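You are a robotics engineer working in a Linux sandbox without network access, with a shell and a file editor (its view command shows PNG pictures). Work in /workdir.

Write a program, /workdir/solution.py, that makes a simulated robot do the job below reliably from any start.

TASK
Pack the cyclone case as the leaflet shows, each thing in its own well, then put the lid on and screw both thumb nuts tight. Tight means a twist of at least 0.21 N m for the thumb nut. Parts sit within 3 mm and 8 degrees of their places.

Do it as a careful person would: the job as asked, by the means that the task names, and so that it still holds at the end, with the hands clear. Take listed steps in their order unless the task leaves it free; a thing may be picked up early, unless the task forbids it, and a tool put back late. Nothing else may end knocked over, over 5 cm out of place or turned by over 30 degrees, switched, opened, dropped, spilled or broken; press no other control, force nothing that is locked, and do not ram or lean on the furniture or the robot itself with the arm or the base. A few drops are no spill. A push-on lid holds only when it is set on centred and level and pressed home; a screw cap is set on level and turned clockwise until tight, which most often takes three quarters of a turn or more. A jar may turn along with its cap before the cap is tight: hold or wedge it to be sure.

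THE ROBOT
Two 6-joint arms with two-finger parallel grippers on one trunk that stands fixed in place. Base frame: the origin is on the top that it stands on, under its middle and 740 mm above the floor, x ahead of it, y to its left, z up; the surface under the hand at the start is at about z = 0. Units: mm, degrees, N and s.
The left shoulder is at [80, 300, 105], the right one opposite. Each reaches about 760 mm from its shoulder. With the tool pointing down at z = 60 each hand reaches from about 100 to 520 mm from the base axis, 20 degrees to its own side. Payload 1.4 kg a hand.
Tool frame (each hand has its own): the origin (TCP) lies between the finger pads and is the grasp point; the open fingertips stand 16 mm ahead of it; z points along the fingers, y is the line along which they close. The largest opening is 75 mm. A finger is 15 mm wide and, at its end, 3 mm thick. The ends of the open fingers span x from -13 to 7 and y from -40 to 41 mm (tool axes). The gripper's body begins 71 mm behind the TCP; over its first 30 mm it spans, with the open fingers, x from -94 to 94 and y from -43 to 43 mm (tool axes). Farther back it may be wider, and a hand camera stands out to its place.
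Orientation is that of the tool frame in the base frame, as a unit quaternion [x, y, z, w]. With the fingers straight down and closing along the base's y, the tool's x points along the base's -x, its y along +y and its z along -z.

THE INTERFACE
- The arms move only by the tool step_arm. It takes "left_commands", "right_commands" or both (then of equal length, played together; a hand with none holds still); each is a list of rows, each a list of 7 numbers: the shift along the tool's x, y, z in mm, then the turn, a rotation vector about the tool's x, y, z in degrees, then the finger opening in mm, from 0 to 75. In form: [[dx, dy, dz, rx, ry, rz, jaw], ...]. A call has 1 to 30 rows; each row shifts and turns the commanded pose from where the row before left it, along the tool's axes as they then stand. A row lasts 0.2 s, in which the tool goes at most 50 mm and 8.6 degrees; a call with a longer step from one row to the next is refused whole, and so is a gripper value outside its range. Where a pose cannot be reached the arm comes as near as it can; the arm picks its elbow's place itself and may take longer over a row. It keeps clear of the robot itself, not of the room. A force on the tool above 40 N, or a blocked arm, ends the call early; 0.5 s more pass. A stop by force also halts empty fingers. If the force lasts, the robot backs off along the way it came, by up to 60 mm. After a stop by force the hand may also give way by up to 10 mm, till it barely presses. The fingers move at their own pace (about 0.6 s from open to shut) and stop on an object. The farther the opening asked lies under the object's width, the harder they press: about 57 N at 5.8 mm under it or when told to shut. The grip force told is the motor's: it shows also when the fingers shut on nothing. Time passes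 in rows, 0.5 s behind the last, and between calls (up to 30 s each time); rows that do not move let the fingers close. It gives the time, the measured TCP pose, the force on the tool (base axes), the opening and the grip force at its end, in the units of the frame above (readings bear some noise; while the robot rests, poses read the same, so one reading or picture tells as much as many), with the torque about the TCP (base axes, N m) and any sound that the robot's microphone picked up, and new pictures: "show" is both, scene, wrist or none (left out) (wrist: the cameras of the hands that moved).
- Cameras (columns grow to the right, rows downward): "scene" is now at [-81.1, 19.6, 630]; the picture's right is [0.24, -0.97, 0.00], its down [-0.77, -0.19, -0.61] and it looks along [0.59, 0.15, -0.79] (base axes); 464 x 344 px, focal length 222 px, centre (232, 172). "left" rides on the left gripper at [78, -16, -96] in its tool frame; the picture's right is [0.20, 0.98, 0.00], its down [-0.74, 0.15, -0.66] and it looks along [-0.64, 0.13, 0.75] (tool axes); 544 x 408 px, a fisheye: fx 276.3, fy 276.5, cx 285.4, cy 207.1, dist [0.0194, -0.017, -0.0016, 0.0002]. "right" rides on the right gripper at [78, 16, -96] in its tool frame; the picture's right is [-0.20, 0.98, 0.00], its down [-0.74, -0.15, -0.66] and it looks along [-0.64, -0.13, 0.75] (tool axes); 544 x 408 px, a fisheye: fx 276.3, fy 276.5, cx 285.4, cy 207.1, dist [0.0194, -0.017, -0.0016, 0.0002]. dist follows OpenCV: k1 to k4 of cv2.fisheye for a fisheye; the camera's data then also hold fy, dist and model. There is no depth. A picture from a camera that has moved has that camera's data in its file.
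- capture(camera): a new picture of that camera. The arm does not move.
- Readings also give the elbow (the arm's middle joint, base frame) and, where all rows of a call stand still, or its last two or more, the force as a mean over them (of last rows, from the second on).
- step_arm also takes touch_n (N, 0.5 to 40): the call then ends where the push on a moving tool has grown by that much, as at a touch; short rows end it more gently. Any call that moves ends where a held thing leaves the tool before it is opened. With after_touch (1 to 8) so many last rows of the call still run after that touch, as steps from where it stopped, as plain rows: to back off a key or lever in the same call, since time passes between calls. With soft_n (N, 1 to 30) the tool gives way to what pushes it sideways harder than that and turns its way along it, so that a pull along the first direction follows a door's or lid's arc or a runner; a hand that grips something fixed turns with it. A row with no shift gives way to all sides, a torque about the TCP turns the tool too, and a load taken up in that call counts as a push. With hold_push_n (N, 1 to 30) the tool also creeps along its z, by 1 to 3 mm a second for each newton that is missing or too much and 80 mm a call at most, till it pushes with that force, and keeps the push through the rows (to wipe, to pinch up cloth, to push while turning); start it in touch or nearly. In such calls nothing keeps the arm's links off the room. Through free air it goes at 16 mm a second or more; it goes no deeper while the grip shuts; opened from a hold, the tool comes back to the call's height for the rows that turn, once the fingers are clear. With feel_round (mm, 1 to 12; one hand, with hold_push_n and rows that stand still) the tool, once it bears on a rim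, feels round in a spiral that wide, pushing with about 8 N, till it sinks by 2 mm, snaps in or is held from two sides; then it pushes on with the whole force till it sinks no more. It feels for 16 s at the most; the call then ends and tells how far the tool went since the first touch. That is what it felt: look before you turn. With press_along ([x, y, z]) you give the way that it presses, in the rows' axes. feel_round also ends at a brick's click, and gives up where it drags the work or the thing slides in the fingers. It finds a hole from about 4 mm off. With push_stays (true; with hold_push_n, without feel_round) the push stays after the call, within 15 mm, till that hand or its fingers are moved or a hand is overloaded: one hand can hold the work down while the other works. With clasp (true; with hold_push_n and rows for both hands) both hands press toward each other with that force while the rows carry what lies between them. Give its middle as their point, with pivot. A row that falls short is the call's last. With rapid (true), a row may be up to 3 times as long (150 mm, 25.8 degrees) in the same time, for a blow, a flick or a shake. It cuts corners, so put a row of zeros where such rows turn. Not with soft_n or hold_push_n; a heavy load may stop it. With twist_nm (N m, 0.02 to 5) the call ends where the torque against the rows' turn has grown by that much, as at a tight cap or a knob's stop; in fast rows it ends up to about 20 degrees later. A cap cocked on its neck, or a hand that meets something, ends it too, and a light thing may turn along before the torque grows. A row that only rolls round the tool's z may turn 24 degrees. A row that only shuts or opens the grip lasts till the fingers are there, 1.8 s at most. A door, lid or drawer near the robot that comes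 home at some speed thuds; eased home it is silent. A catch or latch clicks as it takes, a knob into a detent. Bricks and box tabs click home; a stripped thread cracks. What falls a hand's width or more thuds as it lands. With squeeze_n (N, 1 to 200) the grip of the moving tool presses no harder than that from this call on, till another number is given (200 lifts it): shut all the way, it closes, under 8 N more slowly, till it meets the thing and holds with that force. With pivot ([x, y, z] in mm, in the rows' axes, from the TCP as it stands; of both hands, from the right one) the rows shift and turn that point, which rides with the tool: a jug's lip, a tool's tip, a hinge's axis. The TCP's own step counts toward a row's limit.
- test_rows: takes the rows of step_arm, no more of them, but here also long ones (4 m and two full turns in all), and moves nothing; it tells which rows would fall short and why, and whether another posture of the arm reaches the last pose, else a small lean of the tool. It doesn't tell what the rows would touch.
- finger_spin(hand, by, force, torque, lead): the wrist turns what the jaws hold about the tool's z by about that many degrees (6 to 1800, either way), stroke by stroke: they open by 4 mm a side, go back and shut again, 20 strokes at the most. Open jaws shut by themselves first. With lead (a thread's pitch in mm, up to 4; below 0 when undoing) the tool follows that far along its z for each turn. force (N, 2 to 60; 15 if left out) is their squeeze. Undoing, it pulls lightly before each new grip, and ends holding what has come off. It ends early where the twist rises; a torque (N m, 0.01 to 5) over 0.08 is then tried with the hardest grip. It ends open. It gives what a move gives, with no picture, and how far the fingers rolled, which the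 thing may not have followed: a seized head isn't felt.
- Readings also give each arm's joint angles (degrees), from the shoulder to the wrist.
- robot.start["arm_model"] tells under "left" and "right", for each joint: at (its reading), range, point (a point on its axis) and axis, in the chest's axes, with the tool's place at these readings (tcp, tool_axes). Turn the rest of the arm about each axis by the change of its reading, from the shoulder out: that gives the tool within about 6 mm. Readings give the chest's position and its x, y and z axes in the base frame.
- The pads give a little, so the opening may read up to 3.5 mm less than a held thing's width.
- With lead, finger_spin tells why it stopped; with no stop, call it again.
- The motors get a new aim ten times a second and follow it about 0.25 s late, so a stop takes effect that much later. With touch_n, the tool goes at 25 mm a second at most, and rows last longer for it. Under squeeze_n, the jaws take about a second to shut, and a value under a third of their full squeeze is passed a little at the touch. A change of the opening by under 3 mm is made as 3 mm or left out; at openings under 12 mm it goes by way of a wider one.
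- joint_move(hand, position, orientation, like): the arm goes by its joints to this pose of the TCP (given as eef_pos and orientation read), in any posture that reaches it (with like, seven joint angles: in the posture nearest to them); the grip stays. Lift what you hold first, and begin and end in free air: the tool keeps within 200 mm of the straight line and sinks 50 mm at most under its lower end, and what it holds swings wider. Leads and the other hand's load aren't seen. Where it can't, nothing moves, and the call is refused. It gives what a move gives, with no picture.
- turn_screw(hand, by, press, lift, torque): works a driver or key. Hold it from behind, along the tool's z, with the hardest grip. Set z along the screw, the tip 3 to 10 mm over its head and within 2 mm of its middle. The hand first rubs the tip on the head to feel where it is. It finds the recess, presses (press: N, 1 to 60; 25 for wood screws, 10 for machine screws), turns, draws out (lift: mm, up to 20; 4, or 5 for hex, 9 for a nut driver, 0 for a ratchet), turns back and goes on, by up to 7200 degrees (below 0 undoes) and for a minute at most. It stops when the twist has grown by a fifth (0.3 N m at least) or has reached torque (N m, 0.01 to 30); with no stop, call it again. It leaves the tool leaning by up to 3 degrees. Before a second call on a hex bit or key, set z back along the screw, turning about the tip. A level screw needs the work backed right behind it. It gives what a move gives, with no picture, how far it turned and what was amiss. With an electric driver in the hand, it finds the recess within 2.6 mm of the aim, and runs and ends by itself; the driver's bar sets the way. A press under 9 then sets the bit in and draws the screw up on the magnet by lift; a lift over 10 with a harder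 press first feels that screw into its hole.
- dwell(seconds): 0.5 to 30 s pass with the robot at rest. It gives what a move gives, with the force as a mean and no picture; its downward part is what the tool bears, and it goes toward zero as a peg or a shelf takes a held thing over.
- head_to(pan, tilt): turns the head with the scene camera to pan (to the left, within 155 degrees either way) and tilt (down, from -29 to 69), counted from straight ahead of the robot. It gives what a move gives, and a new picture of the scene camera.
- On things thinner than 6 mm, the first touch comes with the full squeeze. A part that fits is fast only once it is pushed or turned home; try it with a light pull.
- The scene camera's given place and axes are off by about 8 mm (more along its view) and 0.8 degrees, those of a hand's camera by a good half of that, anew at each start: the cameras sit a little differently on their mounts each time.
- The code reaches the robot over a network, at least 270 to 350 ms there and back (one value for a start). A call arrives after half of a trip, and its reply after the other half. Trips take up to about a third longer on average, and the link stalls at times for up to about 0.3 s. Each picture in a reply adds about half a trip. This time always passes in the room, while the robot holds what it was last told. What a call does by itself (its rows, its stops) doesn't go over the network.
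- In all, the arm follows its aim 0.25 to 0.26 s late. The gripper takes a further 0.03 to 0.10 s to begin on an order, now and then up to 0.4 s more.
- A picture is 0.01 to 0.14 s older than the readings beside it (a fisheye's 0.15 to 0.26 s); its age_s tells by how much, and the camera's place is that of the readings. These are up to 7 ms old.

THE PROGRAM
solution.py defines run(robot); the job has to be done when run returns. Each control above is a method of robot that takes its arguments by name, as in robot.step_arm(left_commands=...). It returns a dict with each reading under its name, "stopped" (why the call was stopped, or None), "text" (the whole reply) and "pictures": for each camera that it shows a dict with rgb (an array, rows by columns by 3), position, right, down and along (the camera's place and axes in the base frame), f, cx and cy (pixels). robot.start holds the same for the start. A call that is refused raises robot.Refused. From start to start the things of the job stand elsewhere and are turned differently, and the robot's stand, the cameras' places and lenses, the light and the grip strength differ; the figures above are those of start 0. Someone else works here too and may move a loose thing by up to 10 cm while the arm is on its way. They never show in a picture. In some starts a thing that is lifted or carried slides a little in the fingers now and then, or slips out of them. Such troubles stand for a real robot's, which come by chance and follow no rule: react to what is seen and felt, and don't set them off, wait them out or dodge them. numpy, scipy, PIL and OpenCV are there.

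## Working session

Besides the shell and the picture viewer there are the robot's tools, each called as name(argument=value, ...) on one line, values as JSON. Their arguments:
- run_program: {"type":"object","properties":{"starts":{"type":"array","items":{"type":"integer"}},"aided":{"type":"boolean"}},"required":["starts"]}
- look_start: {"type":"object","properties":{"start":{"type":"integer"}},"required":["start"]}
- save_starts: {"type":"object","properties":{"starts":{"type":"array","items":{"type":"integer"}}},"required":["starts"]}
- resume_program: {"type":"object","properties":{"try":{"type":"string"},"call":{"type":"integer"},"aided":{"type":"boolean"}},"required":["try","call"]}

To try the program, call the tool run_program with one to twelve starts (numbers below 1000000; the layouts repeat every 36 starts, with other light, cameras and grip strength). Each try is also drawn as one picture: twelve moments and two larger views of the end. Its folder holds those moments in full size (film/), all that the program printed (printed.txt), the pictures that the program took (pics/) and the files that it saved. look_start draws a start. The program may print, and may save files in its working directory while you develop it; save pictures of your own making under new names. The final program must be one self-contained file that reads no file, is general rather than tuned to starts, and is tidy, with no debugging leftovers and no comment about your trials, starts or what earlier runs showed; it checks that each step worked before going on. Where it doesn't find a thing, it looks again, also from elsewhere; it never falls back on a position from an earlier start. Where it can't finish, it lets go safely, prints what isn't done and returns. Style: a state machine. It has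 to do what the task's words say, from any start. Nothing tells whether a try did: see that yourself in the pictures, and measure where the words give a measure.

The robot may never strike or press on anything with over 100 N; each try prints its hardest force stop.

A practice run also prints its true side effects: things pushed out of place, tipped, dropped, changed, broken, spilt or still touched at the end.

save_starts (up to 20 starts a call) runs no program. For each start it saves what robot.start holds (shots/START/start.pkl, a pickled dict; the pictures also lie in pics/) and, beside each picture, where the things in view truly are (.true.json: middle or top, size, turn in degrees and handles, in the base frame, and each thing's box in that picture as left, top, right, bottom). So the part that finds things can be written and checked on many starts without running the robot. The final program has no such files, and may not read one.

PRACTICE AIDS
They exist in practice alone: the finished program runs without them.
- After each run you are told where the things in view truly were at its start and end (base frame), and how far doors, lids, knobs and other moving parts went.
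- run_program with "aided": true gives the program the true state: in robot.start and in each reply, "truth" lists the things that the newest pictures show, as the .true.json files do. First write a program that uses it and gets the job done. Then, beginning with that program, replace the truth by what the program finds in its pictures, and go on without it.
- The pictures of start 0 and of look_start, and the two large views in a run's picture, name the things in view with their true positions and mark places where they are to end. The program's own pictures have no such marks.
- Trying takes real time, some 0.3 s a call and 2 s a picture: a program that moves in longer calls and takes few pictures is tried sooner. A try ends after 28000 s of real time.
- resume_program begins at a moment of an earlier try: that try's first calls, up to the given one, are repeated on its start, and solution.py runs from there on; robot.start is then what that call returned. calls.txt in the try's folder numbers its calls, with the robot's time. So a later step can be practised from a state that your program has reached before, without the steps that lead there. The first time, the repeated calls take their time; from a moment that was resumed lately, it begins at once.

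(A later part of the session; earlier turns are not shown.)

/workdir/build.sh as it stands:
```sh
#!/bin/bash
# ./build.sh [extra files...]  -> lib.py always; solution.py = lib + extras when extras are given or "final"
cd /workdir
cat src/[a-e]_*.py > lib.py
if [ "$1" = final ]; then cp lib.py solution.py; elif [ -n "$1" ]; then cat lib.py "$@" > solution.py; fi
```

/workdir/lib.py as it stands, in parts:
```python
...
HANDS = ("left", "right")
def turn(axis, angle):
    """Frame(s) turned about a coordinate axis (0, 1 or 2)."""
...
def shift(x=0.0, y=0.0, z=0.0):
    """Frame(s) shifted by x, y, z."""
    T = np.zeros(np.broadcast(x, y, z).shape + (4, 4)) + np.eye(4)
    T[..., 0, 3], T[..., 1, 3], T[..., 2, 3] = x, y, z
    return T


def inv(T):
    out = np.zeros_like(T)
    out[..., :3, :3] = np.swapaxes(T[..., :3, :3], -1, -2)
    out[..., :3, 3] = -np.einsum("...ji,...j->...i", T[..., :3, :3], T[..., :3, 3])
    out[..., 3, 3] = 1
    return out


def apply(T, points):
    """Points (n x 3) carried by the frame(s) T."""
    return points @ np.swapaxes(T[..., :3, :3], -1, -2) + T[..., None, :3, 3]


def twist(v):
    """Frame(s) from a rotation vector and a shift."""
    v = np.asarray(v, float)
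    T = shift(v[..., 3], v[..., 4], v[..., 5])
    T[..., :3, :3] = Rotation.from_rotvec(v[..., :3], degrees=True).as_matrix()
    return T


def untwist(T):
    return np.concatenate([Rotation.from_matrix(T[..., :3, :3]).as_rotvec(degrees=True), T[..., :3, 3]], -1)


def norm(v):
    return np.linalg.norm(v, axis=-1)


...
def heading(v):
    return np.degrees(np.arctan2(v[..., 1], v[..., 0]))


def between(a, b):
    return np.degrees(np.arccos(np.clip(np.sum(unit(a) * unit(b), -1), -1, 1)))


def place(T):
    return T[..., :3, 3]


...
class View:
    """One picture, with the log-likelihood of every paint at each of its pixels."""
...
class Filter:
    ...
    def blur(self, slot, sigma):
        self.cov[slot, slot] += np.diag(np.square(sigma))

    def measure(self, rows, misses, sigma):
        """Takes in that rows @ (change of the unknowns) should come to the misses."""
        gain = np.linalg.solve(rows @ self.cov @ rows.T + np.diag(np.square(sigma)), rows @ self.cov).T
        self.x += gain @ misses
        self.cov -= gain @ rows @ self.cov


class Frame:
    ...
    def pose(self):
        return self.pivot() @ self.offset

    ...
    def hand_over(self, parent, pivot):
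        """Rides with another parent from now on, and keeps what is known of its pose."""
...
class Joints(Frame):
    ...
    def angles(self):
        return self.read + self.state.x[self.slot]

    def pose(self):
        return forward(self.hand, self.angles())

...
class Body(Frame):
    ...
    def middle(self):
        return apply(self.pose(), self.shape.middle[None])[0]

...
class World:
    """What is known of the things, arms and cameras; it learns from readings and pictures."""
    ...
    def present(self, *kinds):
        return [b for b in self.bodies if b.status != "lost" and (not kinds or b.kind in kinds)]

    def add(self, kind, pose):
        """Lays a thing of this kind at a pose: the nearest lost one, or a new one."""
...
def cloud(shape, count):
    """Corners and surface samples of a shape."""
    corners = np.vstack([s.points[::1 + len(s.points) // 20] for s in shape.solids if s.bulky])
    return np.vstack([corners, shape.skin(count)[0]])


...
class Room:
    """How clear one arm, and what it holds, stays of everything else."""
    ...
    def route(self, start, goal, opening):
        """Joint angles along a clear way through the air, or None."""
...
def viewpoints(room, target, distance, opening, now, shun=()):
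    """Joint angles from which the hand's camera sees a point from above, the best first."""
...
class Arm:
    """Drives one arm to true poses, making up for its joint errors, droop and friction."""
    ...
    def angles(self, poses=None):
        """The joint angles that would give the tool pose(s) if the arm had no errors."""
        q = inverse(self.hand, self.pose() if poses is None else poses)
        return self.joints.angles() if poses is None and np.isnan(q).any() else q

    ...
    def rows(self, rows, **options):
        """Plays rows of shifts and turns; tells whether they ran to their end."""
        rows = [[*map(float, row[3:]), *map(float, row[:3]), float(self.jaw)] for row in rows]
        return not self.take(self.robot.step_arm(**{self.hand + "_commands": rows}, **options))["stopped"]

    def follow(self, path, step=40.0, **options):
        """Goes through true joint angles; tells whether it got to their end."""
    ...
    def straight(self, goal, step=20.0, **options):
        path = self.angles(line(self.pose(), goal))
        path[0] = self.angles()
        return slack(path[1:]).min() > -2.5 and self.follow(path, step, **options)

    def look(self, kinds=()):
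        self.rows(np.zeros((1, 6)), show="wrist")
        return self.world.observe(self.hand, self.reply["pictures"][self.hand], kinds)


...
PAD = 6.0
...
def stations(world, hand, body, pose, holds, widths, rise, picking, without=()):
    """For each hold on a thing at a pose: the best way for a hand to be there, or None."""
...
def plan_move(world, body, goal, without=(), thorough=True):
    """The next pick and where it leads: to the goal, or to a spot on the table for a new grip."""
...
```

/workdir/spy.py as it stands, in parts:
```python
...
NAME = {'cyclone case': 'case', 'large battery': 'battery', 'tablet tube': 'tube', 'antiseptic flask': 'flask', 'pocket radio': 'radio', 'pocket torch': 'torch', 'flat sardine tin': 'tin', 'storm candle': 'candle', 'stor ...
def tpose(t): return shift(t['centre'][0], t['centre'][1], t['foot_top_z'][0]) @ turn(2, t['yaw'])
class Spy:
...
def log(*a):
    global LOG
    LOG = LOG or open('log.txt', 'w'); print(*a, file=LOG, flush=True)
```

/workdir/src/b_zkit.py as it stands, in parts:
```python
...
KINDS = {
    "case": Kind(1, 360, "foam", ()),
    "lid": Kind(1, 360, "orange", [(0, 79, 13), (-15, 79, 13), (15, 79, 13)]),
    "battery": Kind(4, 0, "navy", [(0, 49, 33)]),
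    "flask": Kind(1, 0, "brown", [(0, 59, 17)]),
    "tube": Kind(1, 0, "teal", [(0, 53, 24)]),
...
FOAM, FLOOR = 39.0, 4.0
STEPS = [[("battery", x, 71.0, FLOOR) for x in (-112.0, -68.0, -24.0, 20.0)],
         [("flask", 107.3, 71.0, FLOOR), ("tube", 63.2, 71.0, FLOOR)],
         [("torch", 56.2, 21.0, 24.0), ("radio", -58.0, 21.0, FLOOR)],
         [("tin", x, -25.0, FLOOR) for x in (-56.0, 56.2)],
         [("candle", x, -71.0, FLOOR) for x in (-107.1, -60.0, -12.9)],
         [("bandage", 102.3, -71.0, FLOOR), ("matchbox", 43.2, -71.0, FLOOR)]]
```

```bash
cd /workdir; sed -i 's/("torch", 56.2, 21.0, 24.0)/("torch", 56.2, 21.0, 29.0)/' src/b_zkit.py
cat > x2.py <<'E'
PARK={'left':np.array([70,-20,5,80,0,0.]),'right':np.array([-70,-20,5,80,0,0.])}
class Exp:
    def __init__(s,robot):
        s.rb=Spy(robot);s.w=World(s.rb.start);s.arms={h:Arm(s.rb,s.w,h) for h in HANDS};w=s.w
        for c,p in s.rb.start['pictures'].items(): View(w.lens[c],p)
        for t in s.rb.truth:
            if t['name'] in NAME:
                b=w.add(NAME[t['name']],tpose(t))
                if b.kind=='case': C=tpose(t);w.add('leaflet',C@shift(y=268));s.case=b;s.C=C
        if not w.present('lid'): w.add('lid',C@shift(-373,-100))
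        s.load=None
    def say(s,*a): log('[%d %.0f]'%(s.rb.n,s.rb.last['t'] if s.rb.n else 0),*a)
    def go(s,a,q,body=None):
        load=None if body is None else apply(inv(a.pose())@body.pose(),cloud(body.shape,60))
        p=Room(s.w,a.hand,load=load).route(a.angles(),q,a.jaw)
        if p is None: s.say('no route',a.hand,q);return False
        ok=a.follow(p);s.say('go',a.hand,'err',a.angles()-q,ok,a.reply['stopped'],len(p));return ok
    def use(s,hand):
        o=s.arms[HANDS[hand=='left']]
        if norm(o.angles()-PARK[o.hand])>20: s.go(o,PARK[o.hand])
        return s.arms[hand]
    def survey(s,h):
        a=s.use(h)
        for x,y,d in ((0,0,330),(-60 if h=='left' else 60,-60,260)):
            for dd in (d,d+50,d+100):
                Q=viewpoints(Room(s.w,h),apply(s.C,np.array([[x,y,20.]]))[0],dd,75,a.angles())
                if len(Q): break
            if len(Q) and s.go(a,Q[0]): a.look()
    def true(s,b):
        c=[t for t in s.rb.truth or [] if NAME.get(t['name'])==b.kind]
        return min(c,key=lambda t:norm(np.array(t['centre'])-b.middle())) if c else None
    def cmp(s,tag,b,well=None):
        t=s.true(b)
        if not t: return s.say(tag,'no truth')
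        c=s.true(s.case);C=tpose(c) if c else s.C
        e=apply(inv(s.case.pose()),b.middle()[None])[0];tt=apply(inv(C),np.array([t['centre']]))[0]
        s.say(tag,b.kind,b.status,'est-true',e-tt,'tilt %.1f/%s'%(between(b.pose()[:3,2],Z),t['tilt']),'yaw %.1f/%s'%(heading(b.pose()[:3,0]),t['yaw']),*(('true-well',tt[:2]-well[1:3],t['foot_top_z']) if well else ()),'F',np.array(s.rb.last[s.hand+'_contact_force']),'w',s.rb.last[s.hand+'_width'])
    def off(s,a,goal):
        d=untwist(inv(a.pose())@goal);R=a.pose()[:3,:3];return np.r_[R@d[:3],R@d[3:]]
    def servo(s,a,goal,tol=0.7,n=4):
        for i in range(n):
            a.straight(goal);d=s.off(a,goal);s.say('  servo',d,a.reply['stopped'] or '')
            if norm(d[3:])<tol and norm(d[:3])<1: break
    def grasp(s,a,body,st):
        s.hand=a.hand;a.jaw=st.opening;rel=inv(body.pose())@st.tool;off=place(st.standoff)-place(st.tool);p0=body.pose()
        if not s.go(a,a.angles(st.standoff)): return False
        a.look();s.cmp('standoff',body)
        def tool():
            T=body.pose()@rel
            return T if KINDS[body.kind].period else shift(*(place(body.pose())-place(p0)))@st.tool
        s.servo(a,shift(z=min(st.rise,30))@tool(),1.5,2);a.look();s.cmp('hover',body)
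        s.servo(a,tool(),1.5,2)
        a.jaw=0;a.rows(np.zeros((1,6)),squeeze_n=30)
        s.say('grip',a.reply[a.hand+'_width'],a.reply[a.hand+'_finger_force'])
        s.hold(a,body)
        a.straight(shift(z=st.rise)@a.pose());a.look();s.cmp('lifted',body)
        return True
    def hold(s,a,body):
        st=s.w.state;pivot=a.pose()@shift(z=PAD);c=apply(inv(body.pose()),place(pivot)[None])[0];flat=KINDS[body.kind].period>0
        c[1]=0
        if not flat: c[0]=0
        body.hand_over(a.tool,pivot);body.status='held';st.blur(body.slot,np.array([3,1.5,3,.7,5,.5]))
        def f(x):
            T=body.anchor@twist(x)@body.offset
            return np.r_[apply(T,c[None])[0,1],np.degrees(T[1,2]),np.degrees(T[1,0])*flat]
        x=st.x[body.slot];J=np.zeros((3,len(st.x)));J[:,body.slot]=np.array([(f(x+e*.01)-f(x))/.01 for e in np.eye(6)]).T
        s.say('hold miss',f(x));st.measure(J,-f(x),np.array([.4,.7,.7]))
    def insert(s,a,body,well):
        w=s.w;goal=lambda:s.case.pose()@shift(*well[1:]);width=np.array([KINDS[body.kind].holds[0][2]])
        st=stations(w,a.hand,body,goal(),(inv(body.pose())@a.pose())[None],width,45,False)[0]
        if not st: s.say('no station');return False
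        spin=heading((inv(goal())@st.tool@inv(a.pose())@body.pose())[:3,0])
        def tool(z): return shift(z=z)@goal()@turn(2,spin)@inv(body.pose())@a.pose()
        if not s.go(a,a.angles(st.standoff),body): return False
        a.look();s.cmp('above',body,well);depth=FOAM-well[3]
        for i in range(3):
            s.servo(a,tool(depth+7),.7,3);a.look();s.cmp('aim',body,well)
            if norm(s.off(a,tool(depth+7))[3:5])<.8: break
        for z in (depth-4,depth-12,0,-6):
            if z<depth-3.9:
                a.straight(tool(z),8);s.say('  down',z,s.off(a,tool(z)),a.reply['stopped'] or '');a.look();s.cmp('in',body,well)
        a.jaw=st.opening;a.rows(np.zeros((2,6)))
        body.hand_over(s.case,shift(*body.middle()));body.status='packed';w.state.blur(body.slot,np.array([1,1,1,1,1,5.]))
        a.straight(shift(z=st.rise)@a.pose());a.look();s.cmp('done',body,well)
        return True
def run(robot):
    e=Exp(robot);w=e.w
    try:
        for h in HANDS: e.survey(h)
        for step in STEPS[:NSTEPS]:
            for well in step:
                P=[plan_move(w,b,e.case.pose()@shift(*well[1:]),thorough=False) for b in w.present(well[0]) if b.status=='loose'];P=[p for p in P if p]
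                if not P: e.say('NO PLAN',well);continue
                p=min(P,key=lambda p:p.cost);e.say('====',well,p.pick.hand,'pitch %.0f'%between(p.pick.tool[:3,2],-Z),p.cost,p.pick.opening)
                a=e.use(p.pick.hand)
                if e.grasp(a,p.body,p.pick) and not e.insert(a,p.body,well): return
    except Exception: log(traceback.format_exc())
NSTEPS=1
E
./build.sh spy.py x2.py; python fake.py 2; head -50 /tmp/f/log.txt | cut -c1-200
```

```text
2 sim 84.8000000000003 cpu 4.202983379364014
[1 4] go right err [-0.3  -0.75 -0.75  0.45 -0.3  -0.38] True None 17
[2 7] go left err [-0.3  -0.75  0.75 -0.45 -0.3  -0.38] True None 12
[4 10] go left err [ 0.68  1.42 -1.25 -0.27  0.42  0.02] True None 7
[6 14] go left err [ 0.08 -1.5   1.66  0.6  -0.24  0.79] True None 22
[7 19] go right err [0.6  1.5  1.5  0.   0.6  0.76] True None 38
[9 21] go right err [-0.01 -1.55  0.06 -0.97 -0.61  0.03] True None 2
[10 23] ==== ('battery', -112.0, 71.0, 4.0) left pitch 25 9.182036820705289 55
[11 28] go right err [-0.62 -0.3   0.56 -0.58  0.09 -0.59] True None 43
[12 34] go left err [-0.6   1.51 -1.5  -0.9  -0.61 -0.  ] True None 36
[13 35] standoff battery loose est-true [101.25 -79.87  -2.3 ] tilt 0.0/0 yaw -27.2/-28.0 F [-1.  -0.1  0.4] w 55.0
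[14 37]   servo [ 0.35 -0.47 -0.7   4.43 -1.79 -5.97] 
[15 38]   servo [-0.57  0.62  0.44 -5.29  1.43  5.05] 
[16 39] hover battery lost est-true [ 79.68 -95.59  -2.29] tilt 0.0/0 yaw -27.3/-28.0 F [-1.  -0.1  0.4] w 55.0
[17 40]   servo [ 0.15  0.09  0.05  2.83 -1.51 -6.57] 
[18 41]   servo [ 0.01  0.01 -0.59 -7.35 -0.9   4.6 ] 
[19 42] grip 0.0 0.0
[19 42] hold miss [-6.7  0.   0. ]
[21 45] lifted battery lost est-true [ 72.47 -94.14  65.59] tilt 1.2/0 yaw -26.3/-28.0 F [-1.  -0.1  0.4] w 0.0
[22 49] go left err [ 0.07 -0.85 -0.26  0.65 -1.46  0.3 ] True None 14
[23 50] above battery lost est-true [-118.76  -72.81   77.62] tilt 0.3/0 yaw -89.2/-28.0 true-well [122.61  65.47] [0.0, 61.0] F [-1.  -0.1  0.4] w 0.0
[23 50]   servo [  0.02  -0.22   0.47   6.32   5.19 -33.95] 
[23 50]   servo [  0.02  -0.22   0.47   6.32   5.19 -33.95] 
[23 50]   servo [  0.02  -0.22   0.47   6.32   5.19 -33.95] 
[24 51] aim battery lost est-true [-118.85  -72.8    77.59] tilt 0.2/0 yaw -89.2/-28.0 true-well [122.61  65.47] [0.0, 61.0] F [-1.  -0.1  0.4] w 0.0
[24 51]   servo [ -0.    -0.19   0.48   6.34   5.11 -33.91] 
[24 51]   servo [ -0.    -0.19   0.48   6.34   5.11 -33.91] 
[24 51]   servo [ -0.    -0.19   0.48   6.34   5.11 -33.91] 
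[25 52] aim battery lost est-true [-118.92  -72.81   77.56] tilt 0.2/0 yaw -89.2/-28.0 true-well [122.61  65.47] [0.0, 61.0] F [-1.  -0.1  0.4] w 0.0
[25 52]   servo [ -0.01  -0.17   0.49   6.37   5.05 -33.89] 
[25 52]   servo [ -0.01  -0.17   0.49   6.37   5.05 -33.89] 
[25 52]   servo [ -0.01  -0.17   0.49   6.37   5.05 -33.89] 
[26 53] aim battery lost est-true [-118.55  -72.47   77.45] tilt 0.3/0 yaw -89.2/-28.0 true-well [122.61  65.47] [0.0, 61.0] F [-1.  -0.1  0.4] w 0.0
[26 53]   down 31.0 [ -0.13  -0.29   0.5    5.91   5.4  -44.78] 
[27 54] in battery lost est-true [-118.37  -72.34   77.42] tilt 0.4/0 yaw -89.2/-28.0 true-well [122.61  65.47] [0.0, 61.0] F [-1.  -0.1  0.4] w 0.0
[27 54]   down 23.0 [ -0.18  -0.33   0.5    5.73   5.56 -52.75] 
[28 55] in battery lost est-true [-117.96  -72.51   77.44] tilt 0.5/0 yaw -89.2/-28.0 true-well [122.61  65.47] [0.0, 61.0] F [-1.  -0.1  0.4] w 0.0
[28 55]   down 0 [ -0.23  -0.45   0.5    5.77   6.03 -75.77] 
[29 56] in battery lost est-true [-117.98  -72.51   77.43] tilt 0.5/0 yaw -89.2/-28.0 true-well [122.61  65.47] [0.0, 61.0] F [-1.  -0.1  0.4] w 0.0
[29 56]   down -6 [ -0.23  -0.44   0.5    5.78   6.01 -81.76] 
[30 57] in battery lost est-true [-117.64  -72.31   77.48] tilt 0.4/0 yaw -89.3/-28.0 true-well [122.61  65.47] [0.0, 61.0] F [-1.  -0.1  0.4] w 0.0
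[32 60] done battery packed est-true [-116.81  -72.32   86.06] tilt 0.4/0 yaw -89.3/-28.0 true-well [122.61  65.47] [0.0, 61.0] F [-1.  -0.1  0.4] w 41.0
[32 60] ==== ('battery', -68.0, 71.0, 4.0) right pitch 50 13.348703544634077 55
[34 68] go left err [ 0.36 -0.25  0.16 -0.74 -0.15 -0.21] True None 38
[35 74] go right err [ 0.6   1.5  -0.    0.9   0.61 -0.  ] True None 20
[36 75] standoff battery lost est-true [ -28.88 -385.4    -2.42] tilt 0.0/0 yaw 97.0/99.0 F [-0.1 -0.4 -0.1] w 55.0
[37 76]   servo [ 0.45  0.84  0.67 -2.49  4.23  0.51] 
[38 77]   servo [-0.31 -1.59 -0.28  4.09 -3.17  0.2 ] 
[39 79] hover battery lost est-true [ -29.03 -385.37   -2.42] tilt 0.0/0 yaw 97.1/99.0 F [-0.1 -0.4 -0.1] w 55.0
[40 80]   servo [ 0.25  1.65  0.29 -4.05  3.29 -0.36] 
[41 81]   servo [-0.3  -1.6  -0.28  4.09 -3.16  0.23] 
```

run_program(starts=[2], aided=true)

```text
start 2: the program ran to its end; ended at 245 s after 147 calls; force stops 1, the hardest at 40 N; side effects: case base is still touched; picture: runs/012_start2/film.png
truly, at the start (base frame, mm): cyclone case middle [368.0, 85.0, 51.0], turned -135.0 degrees; large battery middle [230.0, -293.0, 31.0], turned 99.0 degrees; large battery middle [457.0, -19.0, 31.0], turned -28.0 degrees; large battery middle [186.0, 119.0, 31.0], turned 160.0 degrees; large battery middle [144.0, -164.0, 31.0], turned -14.0 degrees; tablet tube middle [339.0, 264.0, 33.0], turned -139.0 degrees; antiseptic flask middle [688.0, 221.0, 33.0], turned -5.0 degrees; pocket radio middle [114.0, 14.0, 31.0], turned -50.0 degrees; pocket torch middle [155.0, 50.0, 15.0], turned -45.0 degrees; flat sardine tin middle [583.0, 183.0, 30.0], turned -136.0 degrees; flat sardine tin middle [230.0, -74.0, 30.0], turned -135.0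 degrees; storm candle middle [528.0, 215.0, 29.0], turned -93.0 degrees; storm candle middle [465.0, 282.0, 29.0], turned -24.0 degrees; storm candle middle [403.0, 336.0, 29.0], turned 147.0 degrees; storm matchbox middle [171.0, -45.0, 27.0], turned -127.0 degrees; bandage roll middle [287.0, -89.0, 27.0], turned 44.0 degrees
truly, at the end (base frame, mm): cyclone case middle [368.0, 85.0, 51.0], turned -135.0 degrees; large battery middle [405.0, 21.0, 43.0], turned -154.0 degrees; large battery middle [452.0, -34.0, 31.0], turned -31.0 degrees; large battery middle [497.0, 113.0, 43.0], turned 135.0 degrees; large battery middle [458.0, 71.0, 56.0], turned -25.0 degrees; tablet tube middle [339.0, 264.0, 33.0], turned -139.0 degrees; antiseptic flask middle [688.0, 221.0, 33.0], turned -5.0 degrees; pocket radio middle [114.0, 14.0, 31.0], turned -50.0 degrees; pocket torch middle [155.0, 50.0, 15.0], turned -45.0 degrees; flat sardine tin middle [583.0, 183.0, 30.0], turned -136.0 degrees; flat sardine tin middle [230.0, -74.0, 30.0], turned -135.0 degrees; storm candle middle [528.0, 215.0, 29.0], turned -93.0 degrees; storm candle middle [465.0, 282.0, 29.0], turned -24.0 degrees; storm candle middle [403.0, 336.0, 29.0], turned 147.0 degrees; storm matchbox middle [171.0, -45.0, 27.0], turned -127.0 degrees; bandage roll middle [287.0, -89.0, 27.0], turned 44.0 degrees
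```

```bash
cd /workdir; cut -c1-190 runs/012_start2/log.txt | sed 's/  */ /g'
```

```text
[1 3] go right err [-0.13 -0.36 -0.01 0.07 -0.42 -0.17] True None 17
[2 7] go left err [ 0.1 -0.29 0.71 -0.45 0.12 0.14] True None 12
[4 10] go left err [ 0.12 0.65 -0.94 0.47 -0.28 0.21] True None 4
[6 15] go left err [ 0.89 -1. 1.07 0.79 -0.17 0.53] True None 22
[7 20] go right err [ 0.07 -0.15 1.62 0.13 0.48 0.18] True None 38
[9 24] go right err [ 0.5 0.46 -1.02 -0.69 -0.27 0.47] True None 5
[10 25] ==== ('battery', -112.0, 71.0, 4.0) left pitch 10 8.66351784286297 55
[11 32] go right err [-0.36 -0.29 -0.92 1.34 0.47 -0.12] True None 40
[12 39] go left err [-1.95 1.48 -1.03 -0.36 0.5 -1.47] True None 26
[13 40] standoff battery loose est-true [-1.7 0.16 -2.5 ] tilt 0.0/0 yaw 153.4/160.0 F [-0.7 -0.4 0.6] w 55.0
[14 42] servo [ 0.76 0.1 -0.08 -3.3 -2.29 -3.72] 
[15 43] servo [-0.23 -0.03 -0.14 0.69 -0.22 1.86] 
[16 44] hover battery loose est-true [-1.14 -0.03 -2.5 ] tilt 0.0/0 yaw 153.0/160.0 F [1.1 0.3 1.4] w 55.0
[17 46] servo [-0.21 -0.14 0.28 -0.74 -1.58 0.77] 
[18 47] servo [ 0.1 -0.11 -0.21 0.36 1.14 -2.13] 
[19 49] grip 32.0 30.9
[19 49] hold miss [ 0.37 -0.13 -0. ]
[21 52] lifted battery held est-true [-0.16 -0.03 -0.21] tilt 1.4/1 yaw 151.2/160.0 F [ 1.2 -0.1 -2.8] w 32.0
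[22 55] go left err [ 2.3 -0.61 0.66 0.47 -1.16 2.16] True None 16
[23 56] above battery held est-true [-1.85 -0.02 -0.24] tilt 0.8/1 yaw 118.1/134.0 true-well [ -9.62 -18.67] [76.0, 138.0] F [-2.9 1.6 -1.9] w 32.0
[24 58] servo [ 0.63 0.52 0.4 -1.22 5.15 0.14] 
[25 59] servo [-0.19 -0.42 -0.07 0.74 -1.18 -0.11] 
[26 60] servo [-0.03 -0.13 -0.2 0.87 1.47 0.89] 
[27 61] aim battery held est-true [-1.25 0.77 -1.6 ] tilt 0.4/1 yaw 123.9/140.0 true-well [ 2.4 -1. ] [44.0, 105.0] F [ 4.9 -1.7 0.4] w 32.0
[28 63] servo [ 0.14 0.15 -0.15 -2.51 -1.39 0.74] 
[29 64] servo [-0.49 -0.49 0.13 2.46 -0.59 1.54] 
[30 65] servo [ 0.3 0.42 -0.13 -2.64 0.04 -1.86] 
[31 66] aim battery held est-true [-1.46 -0.24 -0.86] tilt 0.6/1 yaw 124.1/141.0 true-well [1.69 2.54] [46.0, 108.0] F [-1.3 -0.6 -3.3] w 32.0
[32 67] servo [-0.1 0.2 0.41 -0.93 -0.28 -0.78] 
[33 68] servo [-0.29 -0.4 -0.11 2.03 0.73 0.33] 
[34 70] servo [-0. -0.19 0.02 -0.03 -1.15 3.48] 
[35 71] aim battery held est-true [-1.98 0.04 -2.73] tilt 2.4/1 yaw 126.5/141.0 true-well [ 0.98 -1. ] [42.0, 103.0] F [ 4.2 -2.5 -0.7] w 32.0
[36 72] down 31.0 [ 0.14 0.49 -0.53 -0.73 -2.22 -3.32] 
[37 73] in battery held est-true [-1.62 1.29 -0.9 ] tilt 1.6/2 yaw 124.2/139.0 true-well [-0.43 -2.41] [39.0, 101.0] F [-5.1 2.4 -3.3] w 32.0
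[38 75] down 23.0 [ 0.77 0.15 0.19 -1.99 1.67 -0.59] 
[39 76] in battery held est-true [-4.37 0.45 5.96] tilt 3.1/2 yaw 129.5/139.0 true-well [0.28 1.12] [26.0, 89.0] F [-2.2 2.5 -2.1] w 32.0
[40 78] down 0 [ -1. 1.19 -0.35 -3.86 -0.23 -16.17] 
[41 80] in battery held est-true [-1.88 -1.18 2.38] tilt 3.4/0 yaw 125.8/134.0 true-well [0.28 1.12] [12.0, 73.0] F [ 3.2 -1.6 4.6] w 32.0
[42 81] down -6 [ -1.04 1.24 -0.29 -2.37 -2.35 -18.07] 
[43 82] in battery held est-true [-1.07 -0.2 -1.16] tilt 1.5/2 yaw 122.6/133.0 true-well [-0.43 0.42] [12.0, 74.0] F [ 0.6 -1.4 10.2] w 32.0
[46 87] done battery packed est-true [-0.47 1.22 -2.46] tilt 2.1/0 yaw 121.6/135.0 true-well [0.98 0.42] [12.0, 73.0] F [-4.8 2.5 -1.9] w 41.0
[46 87] ==== ('battery', -68.0, 71.0, 4.0) left pitch 20 9.355826796189412 55
[47 93] go left err [ 0.34 2.62 -5.44 3.47 -1.66 -0.09] True None 22
[48 94] standoff battery loose est-true [ 0.02 0.19 -2.75] tilt 0.0/0 yaw -27.9/-14.0 F [ 0.3 -1.4 1.1] w 55.0
[49 96] servo [ 0.05 0.21 -0.07 3.8 -8.35 6.9 ] 
[50 98] servo [ 0.26 -0.03 -0.16 -2.87 -0.53 -1.63] 
[51 99] hover battery loose est-true [-0.13 0.12 -2.85] tilt 0.0/0 yaw -27.3/-14.0 F [-2.3 5.6 -2.4] w 55.0
[52 100] servo [-0.01 -0.1 0.28 3.21 -2.99 5.3 ] 
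[53 102] servo [ 0.6 0.61 -0.03 -0.54 0.67 -5.84] 
[54 104] grip 32.1 31.2
[54 104] hold miss [-0.7 0.02 0. ]
[56 107] lifted battery held est-true [ 0.69 -0.51 -1.53] tilt 0.2/1 yaw -30.1/-14.0 F [-1.3 6.3 -3.5] w 32.1
[57 111] go left err [-0.01 -2.34 4.65 -2.99 0.32 -0.6 ] True None 23
[58 112] above battery held est-true [-0.03 0.06 -1.74] tilt 0.8/1 yaw 34.4/50.0 true-well [ 6.48 -39.18] [62.0, 124.0] F [-0.4 0.6 -0.9] w 32.1
[59 114] servo [-0.16 -0.01 0.13 3.62 9.52 -1.3 ] 
[60 115] servo [-0.12 0.1 0.04 -0.04 -0.08 6.76] 
[61 116] servo [-0.21 -0. -0.1 0.36 -2.84 -2.02] 
[62 117] aim battery held est-true [ 0.75 0.17 -1.97] tilt 0.6/1 yaw 34.2/49.0 true-well [-4.83 -1. ] [50.0, 112.0] F [-3.9 1.7 -3.9] w 32.1
[63 118] servo [-0.1 -0.43 -0.3 1.38 -0.57 4.8 ] 
[64 119] servo [-0.32 -0.15 0.38 2.56 1.67 2.19] 
[65 120] servo [ 0.32 0.62 0.07 -1.23 -0.05 -6.06] 
[66 121] aim battery held est-true [ 0.17 -0.38 -1.65] tilt 0.4/1 yaw 34.1/49.0 true-well [-2. 1.83] [52.0, 114.0] F [-2.1 -0.3 -2.7] w 32.1
[67 123] servo [-0.21 0.02 0.13 2.72 0.19 2.25] 
[68 124] servo [ 0.19 0.48 -0.27 0.35 -0.68 -5.87] 
[69 125] servo [-0.12 -0.18 -0.14 1.16 -1.12 4.55] 
[70 126] aim battery held est-true [ 0.05 -0.1 -1.79] tilt 0.5/1 yaw 37.8/49.0 true-well [-2. -1.] [42.0, 104.0] F [ 0.5 -1. -0.2] w 32.1
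[71 128] down 31.0 [-0.12 0.29 -0.18 1.45 -0.32 -5.21] 
[72 129] in battery held est-true [ 0.45 0.53 -1.94] tilt 0.3/0 yaw 33.8/45.0 true-well [-2.71 -1.7 ] [40.0, 101.0] F [ 5.3 -2.5 1.1] w 32.1
[73 130] down 23.0 [ -0.13 1.47 0.08 1.87 -2.11 -12.68] 
[74 132] in battery held est-true [ 0.96 0.18 -1.94] tilt 1.3/1 yaw 33.1/45.0 true-well [-2.71 -1.7 ] [40.0, 102.0] F [ 3.9 -1.8 5.8] w 32.0
[75 134] down 0 [ 0.79 3.11 0.72 1.43 -1.19 -32.49] 
[76 135] in battery held est-true [ 0.59 0.41 -1.49] tilt 1.9/1 yaw 29.8/44.0 true-well [-2. -1.] [39.0, 101.0] F [-4.6 1.7 14.3] w 32.2
[77 137] down -6 [ -0.15 2.54 0.9 2.98 -0.34 -28.09] 
[78 138] in battery held est-true [-0.43 -0.35 -2.5 ] tilt 5.8/5 yaw 31.5/47.0 true-well [-0.59 0.42] [38.0, 102.0] F [-6.2 1. 26.9] w 33.1
[81 143] done battery packed est-true [-24.61 1.58 -20.26] tilt 5.0/90 yaw 32.4/-52.0 true-well [21.33 3.95] [37.0, 76.0] F [-5.8 3.9 -0.9] w 41.1
[81 143] ==== ('battery', -24.0, 71.0, 4.0) left pitch 25 10.336455257392625 55
[82 147] go left err [-1.79 0.59 -0.1 -0.66 2.61 -0.8 ] True None 10
[83 148] standoff battery loose est-true [ 0.18 -0.08 -2.29] tilt 0.0/0 yaw 74.6/-28.0 F [-2.9 3.5 -1.5] w 55.1
[84 150] servo [ 0.01 0.06 -0.23 15.33 -18.92 10.5 ] 
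[85 151] servo [ 0.22 0.2 -0.1 0.49 2.48 -0.92] 
[86 152] hover battery loose est-true [ 0.26 -0.11 -2.36] tilt 0.0/0 yaw 75.6/-28.0 F [-5.4 3.6 -2.7] w 55.1
[87 154] servo [ 0.13 -0.11 0.15 7.42 -6.96 5.73] 
[88 155] servo [ 0.55 0.89 0.04 -0.89 2.94 -3.7 ] 
[89 158] grip 32.1 31.1
[89 158] hold miss [ 1.17 -0.06 0. ]
[91 161] lifted battery lost est-true [-9.36 -0.06 70.04] tilt 0.7/0 yaw 75.7/-31.0 F [-2.7 1.2 -1.2] w 0.0
[92 164] go left err [ 0.31 0.86 -1.31 1.27 -0.7 0.46] True None 6
[93 165] above battery lost est-true [20.81 -4.43 47.05] tilt 1.9/90 yaw 113.2/-52.0 true-well [-22.67 3.95] [37.0, 76.0] F [ 4.3 -3.5 1.8] w 0.0
[94 167] servo [ 0.21 0.81 -0.08 1.17 1.87 1.62] 
[95 168] servo [-0.11 0.19 -0.18 -0.83 -2.01 -3.74] 
[96 169] servo [-0.05 0.1 -0.3 1.02 0.58 2.36] 
[97 170] aim battery lost est-true [19.7 -3.07 18.03] tilt 0.3/90 yaw 114.2/-52.0 true-well [-22.67 3.95] [37.0, 76.0] F [0.2 0.8 1.8] w 0.0
[98 171] servo [ 0.03 0.09 0.3 -0.64 1.89 1.39] 
[99 172] servo [-0.71 -0.77 -0.28 1.51 -2.69 2.15] 
[100 174] servo [ 0.31 0.47 0.25 -0.38 2.55 -1.34] 
[101 174] aim battery lost est-true [23.85 -1.75 19.51] tilt 0.3/90 yaw 113.5/-52.0 true-well [-22.67 3.95] [37.0, 76.0] F [ 3.1 -1.9 0.2] w 0.0
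[102 176] servo [-0.22 -0.17 -0.3 1.65 -2.98 -0.12] 
[103 177] servo [ 0.89 1.1 0.36 -2.95 4.32 -5.57] 
[104 178] servo [-0.85 -0.72 -0.12 2.91 -3.9 4.6 ] 
[105 179] aim battery lost est-true [23.85 -8.7 14.92] tilt 1.3/90 yaw 113.6/-52.0 true-well [-22.67 3.95] [37.0, 76.0] F [-0.6 -1.3 1.6] w 0.0
[106 181] down 31.0 [-0.01 -0.01 -0.27 0.4 -1.36 2.36] 
[107 182] in battery lost est-true [21.52 -4.78 4.93] tilt 0.4/90 yaw 113.9/-52.0 true-well [-22.67 3.95] [37.0, 76.0] F [ 3.4 -2.8 0.5] w 0.0
[108 183] down 23.0 [ 0.33 0.31 0.23 -0.37 2.05 -3.23] 
[109 184] in battery lost est-true [21.79 -2.25 3.21] tilt 0.3/90 yaw 113.9/-52.0 true-well [-22.67 3.95] [37.0, 76.0] F [ 3.6 -3.1 2.4] w 0.0
[110 186] down 0 [ 0.41 -1.06 1.26 12.98 7.6 -0.56] 
[111 188] in battery lost est-true [ 28.01 -2.7 -25.58] tilt 1.7/141 yaw 112.1/-131.0 true-well [-11.36 -0.29] [25.0, 93.0] F [-0.8 -2.3 4.2] w 0.0
[112 189] down -6 [ 1.14 -2.13 2.2 12.24 7.99 -6.24] 
[113 190] in battery lost est-true [ 28.32 -2.73 -25.88] tilt 2.8/142 yaw 111.6/-131.0 true-well [-11.36 -0.29] [25.0, 94.0] F [-4.2 -5.8 8.4] w 0.0
[116 195] done battery packed est-true [-25.11 -57.52 2.15] tilt 5.9/0 yaw 111.6/-31.0 true-well [48.75 72.54] [0.0, 61.0] F [-4.6 3.3 -1.5] w 41.2
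[116 195] ==== ('battery', 20.0, 71.0, 4.0) right pitch 15 8.359954139186176 55
[117 200] go left err [ 0.06 -2.04 3.48 -1.95 1.32 -0.47] True None 33
[118 203] go right err [-0.46 0.41 -1.05 -0.82 0.2 -0.46] True None 14
[119 204] standoff battery loose est-true [-1.37 5.07 -3.07] tilt 0.0/0 yaw 99.0/99.0 F [ 1.9 -1.6 1.2] w 55.0
[120 206] servo [ 0.12 -1.55 0.25 2.3 -0.72 5.29] 
[121 207] servo [-0.21 1.31 -0.04 -3.08 -1.83 -3.96] 
[122 208] hover battery loose est-true [-1.81 4.11 -3.07] tilt 0.0/0 yaw 76.5/99.0 F [-0.2 0.2 -2. ] w 55.0
[123 209] servo [ 0.34 -1.38 0.14 4.17 -0.59 3.31] 
[124 210] servo [ 0.01 1.39 -0.62 -2.86 -1.23 -3.04] 
[125 212] grip 32.6 30.0
[125 212] hold miss [-3.11 1.62 0. ]
[127 215] lifted battery held est-true [-0.63 3.73 -2.77] tilt 1.5/1 yaw 80.7/98.0 F [-2. 0.8 -3.1] w 32.6
[128 220] go right err [-0.97 2. -5.26 3.02 -0.76 -1.14] True None 19
[129 221] above battery held est-true [ 1.01 -0.32 -0.9 ] tilt 1.8/1 yaw -172.1/-157.0 true-well [-7.98 13.15] [80.0, 142.0] F [-2.8 -2.9 -2.8] w 32.5
[130 222] servo [-0.23 -0.13 -0.1 8.97 8.09 5.63] 
[131 223] servo [-0.17 0.09 -0.22 0.87 -0.74 -0.54] 
[132 224] servo [ 0.18 -0.34 0.26 -0.86 1.03 2.08] 
[133 226] aim battery held est-true [ 0.09 -0.39 -1.99] tilt 0.8/0 yaw -173.6/-161.0 true-well [-3.03 1.12] [44.0, 105.0] F [-5.3 -5.1 -4.1] w 32.5
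[134 227] servo [-0.17 0.05 -0.36 0.34 -1.27 0.25] 
[135 228] servo [ 0.11 -0.03 0.25 0.07 -0.98 -0.26] 
[136 229] servo [ 0.24 -0.61 -0.22 0.7 0.16 5.32] 
[137 230] aim battery held est-true [ 0.14 0.31 -1.6 ] tilt 0.9/1 yaw -177.1/-164.0 true-well [ 0.51 -1. ] [39.0, 101.0] F [ 2. 2.6 -1.1] w 32.5
[138 232] down 31.0 [ 0.1 -0.22 0.1 2.1 -0.05 1.81] 
[139 233] in battery held est-true [ 0.34 -0.91 -2.35] tilt 0.7/1 yaw 178.6/-163.0 true-well [0.51 0.42] [33.0, 94.0] F [5.7 4.9 1. ] w 32.5
[140 234] down 23.0 [-0.41 -0.12 0.07 1.11 -0.32 -3.6 ] 
[141 235] in battery held est-true [ 0.4 -0.98 -2.1 ] tilt 0.3/1 yaw -177.5/-158.0 true-well [-0.2 1.12] [31.0, 92.0] F [-2. -1. -0.7] w 32.5
[142 237] down 0 [-0.87 0.78 -0.14 2.61 1.57 -8.49] 
[143 238] in battery held est-true [ 0.39 -0.19 -2.37] tilt 1.4/0 yaw -179.7/-157.0 true-well [0.51 0.42] [12.0, 73.0] F [3.9 3.3 2.3] w 32.5
[144 240] down -6 [ -0.56 0.69 0.12 0.11 0.34 -13.01] 
[145 241] in battery held est-true [ 0.65 -0.23 -2.48] tilt 0.2/1 yaw 178.5/-154.0 true-well [-0.91 0.42] [12.0, 73.0] F [-4.7 -4.8 4.2] w 32.5
[147 244] done battery packed est-true [ -0.11 1.23 -13.59] tilt 1.4/0 yaw 178.5/-154.0 true-well [-0.91 0.42] [12.0, 73.0] F [ 0.2 -1.5 1.8] w 41.2
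```

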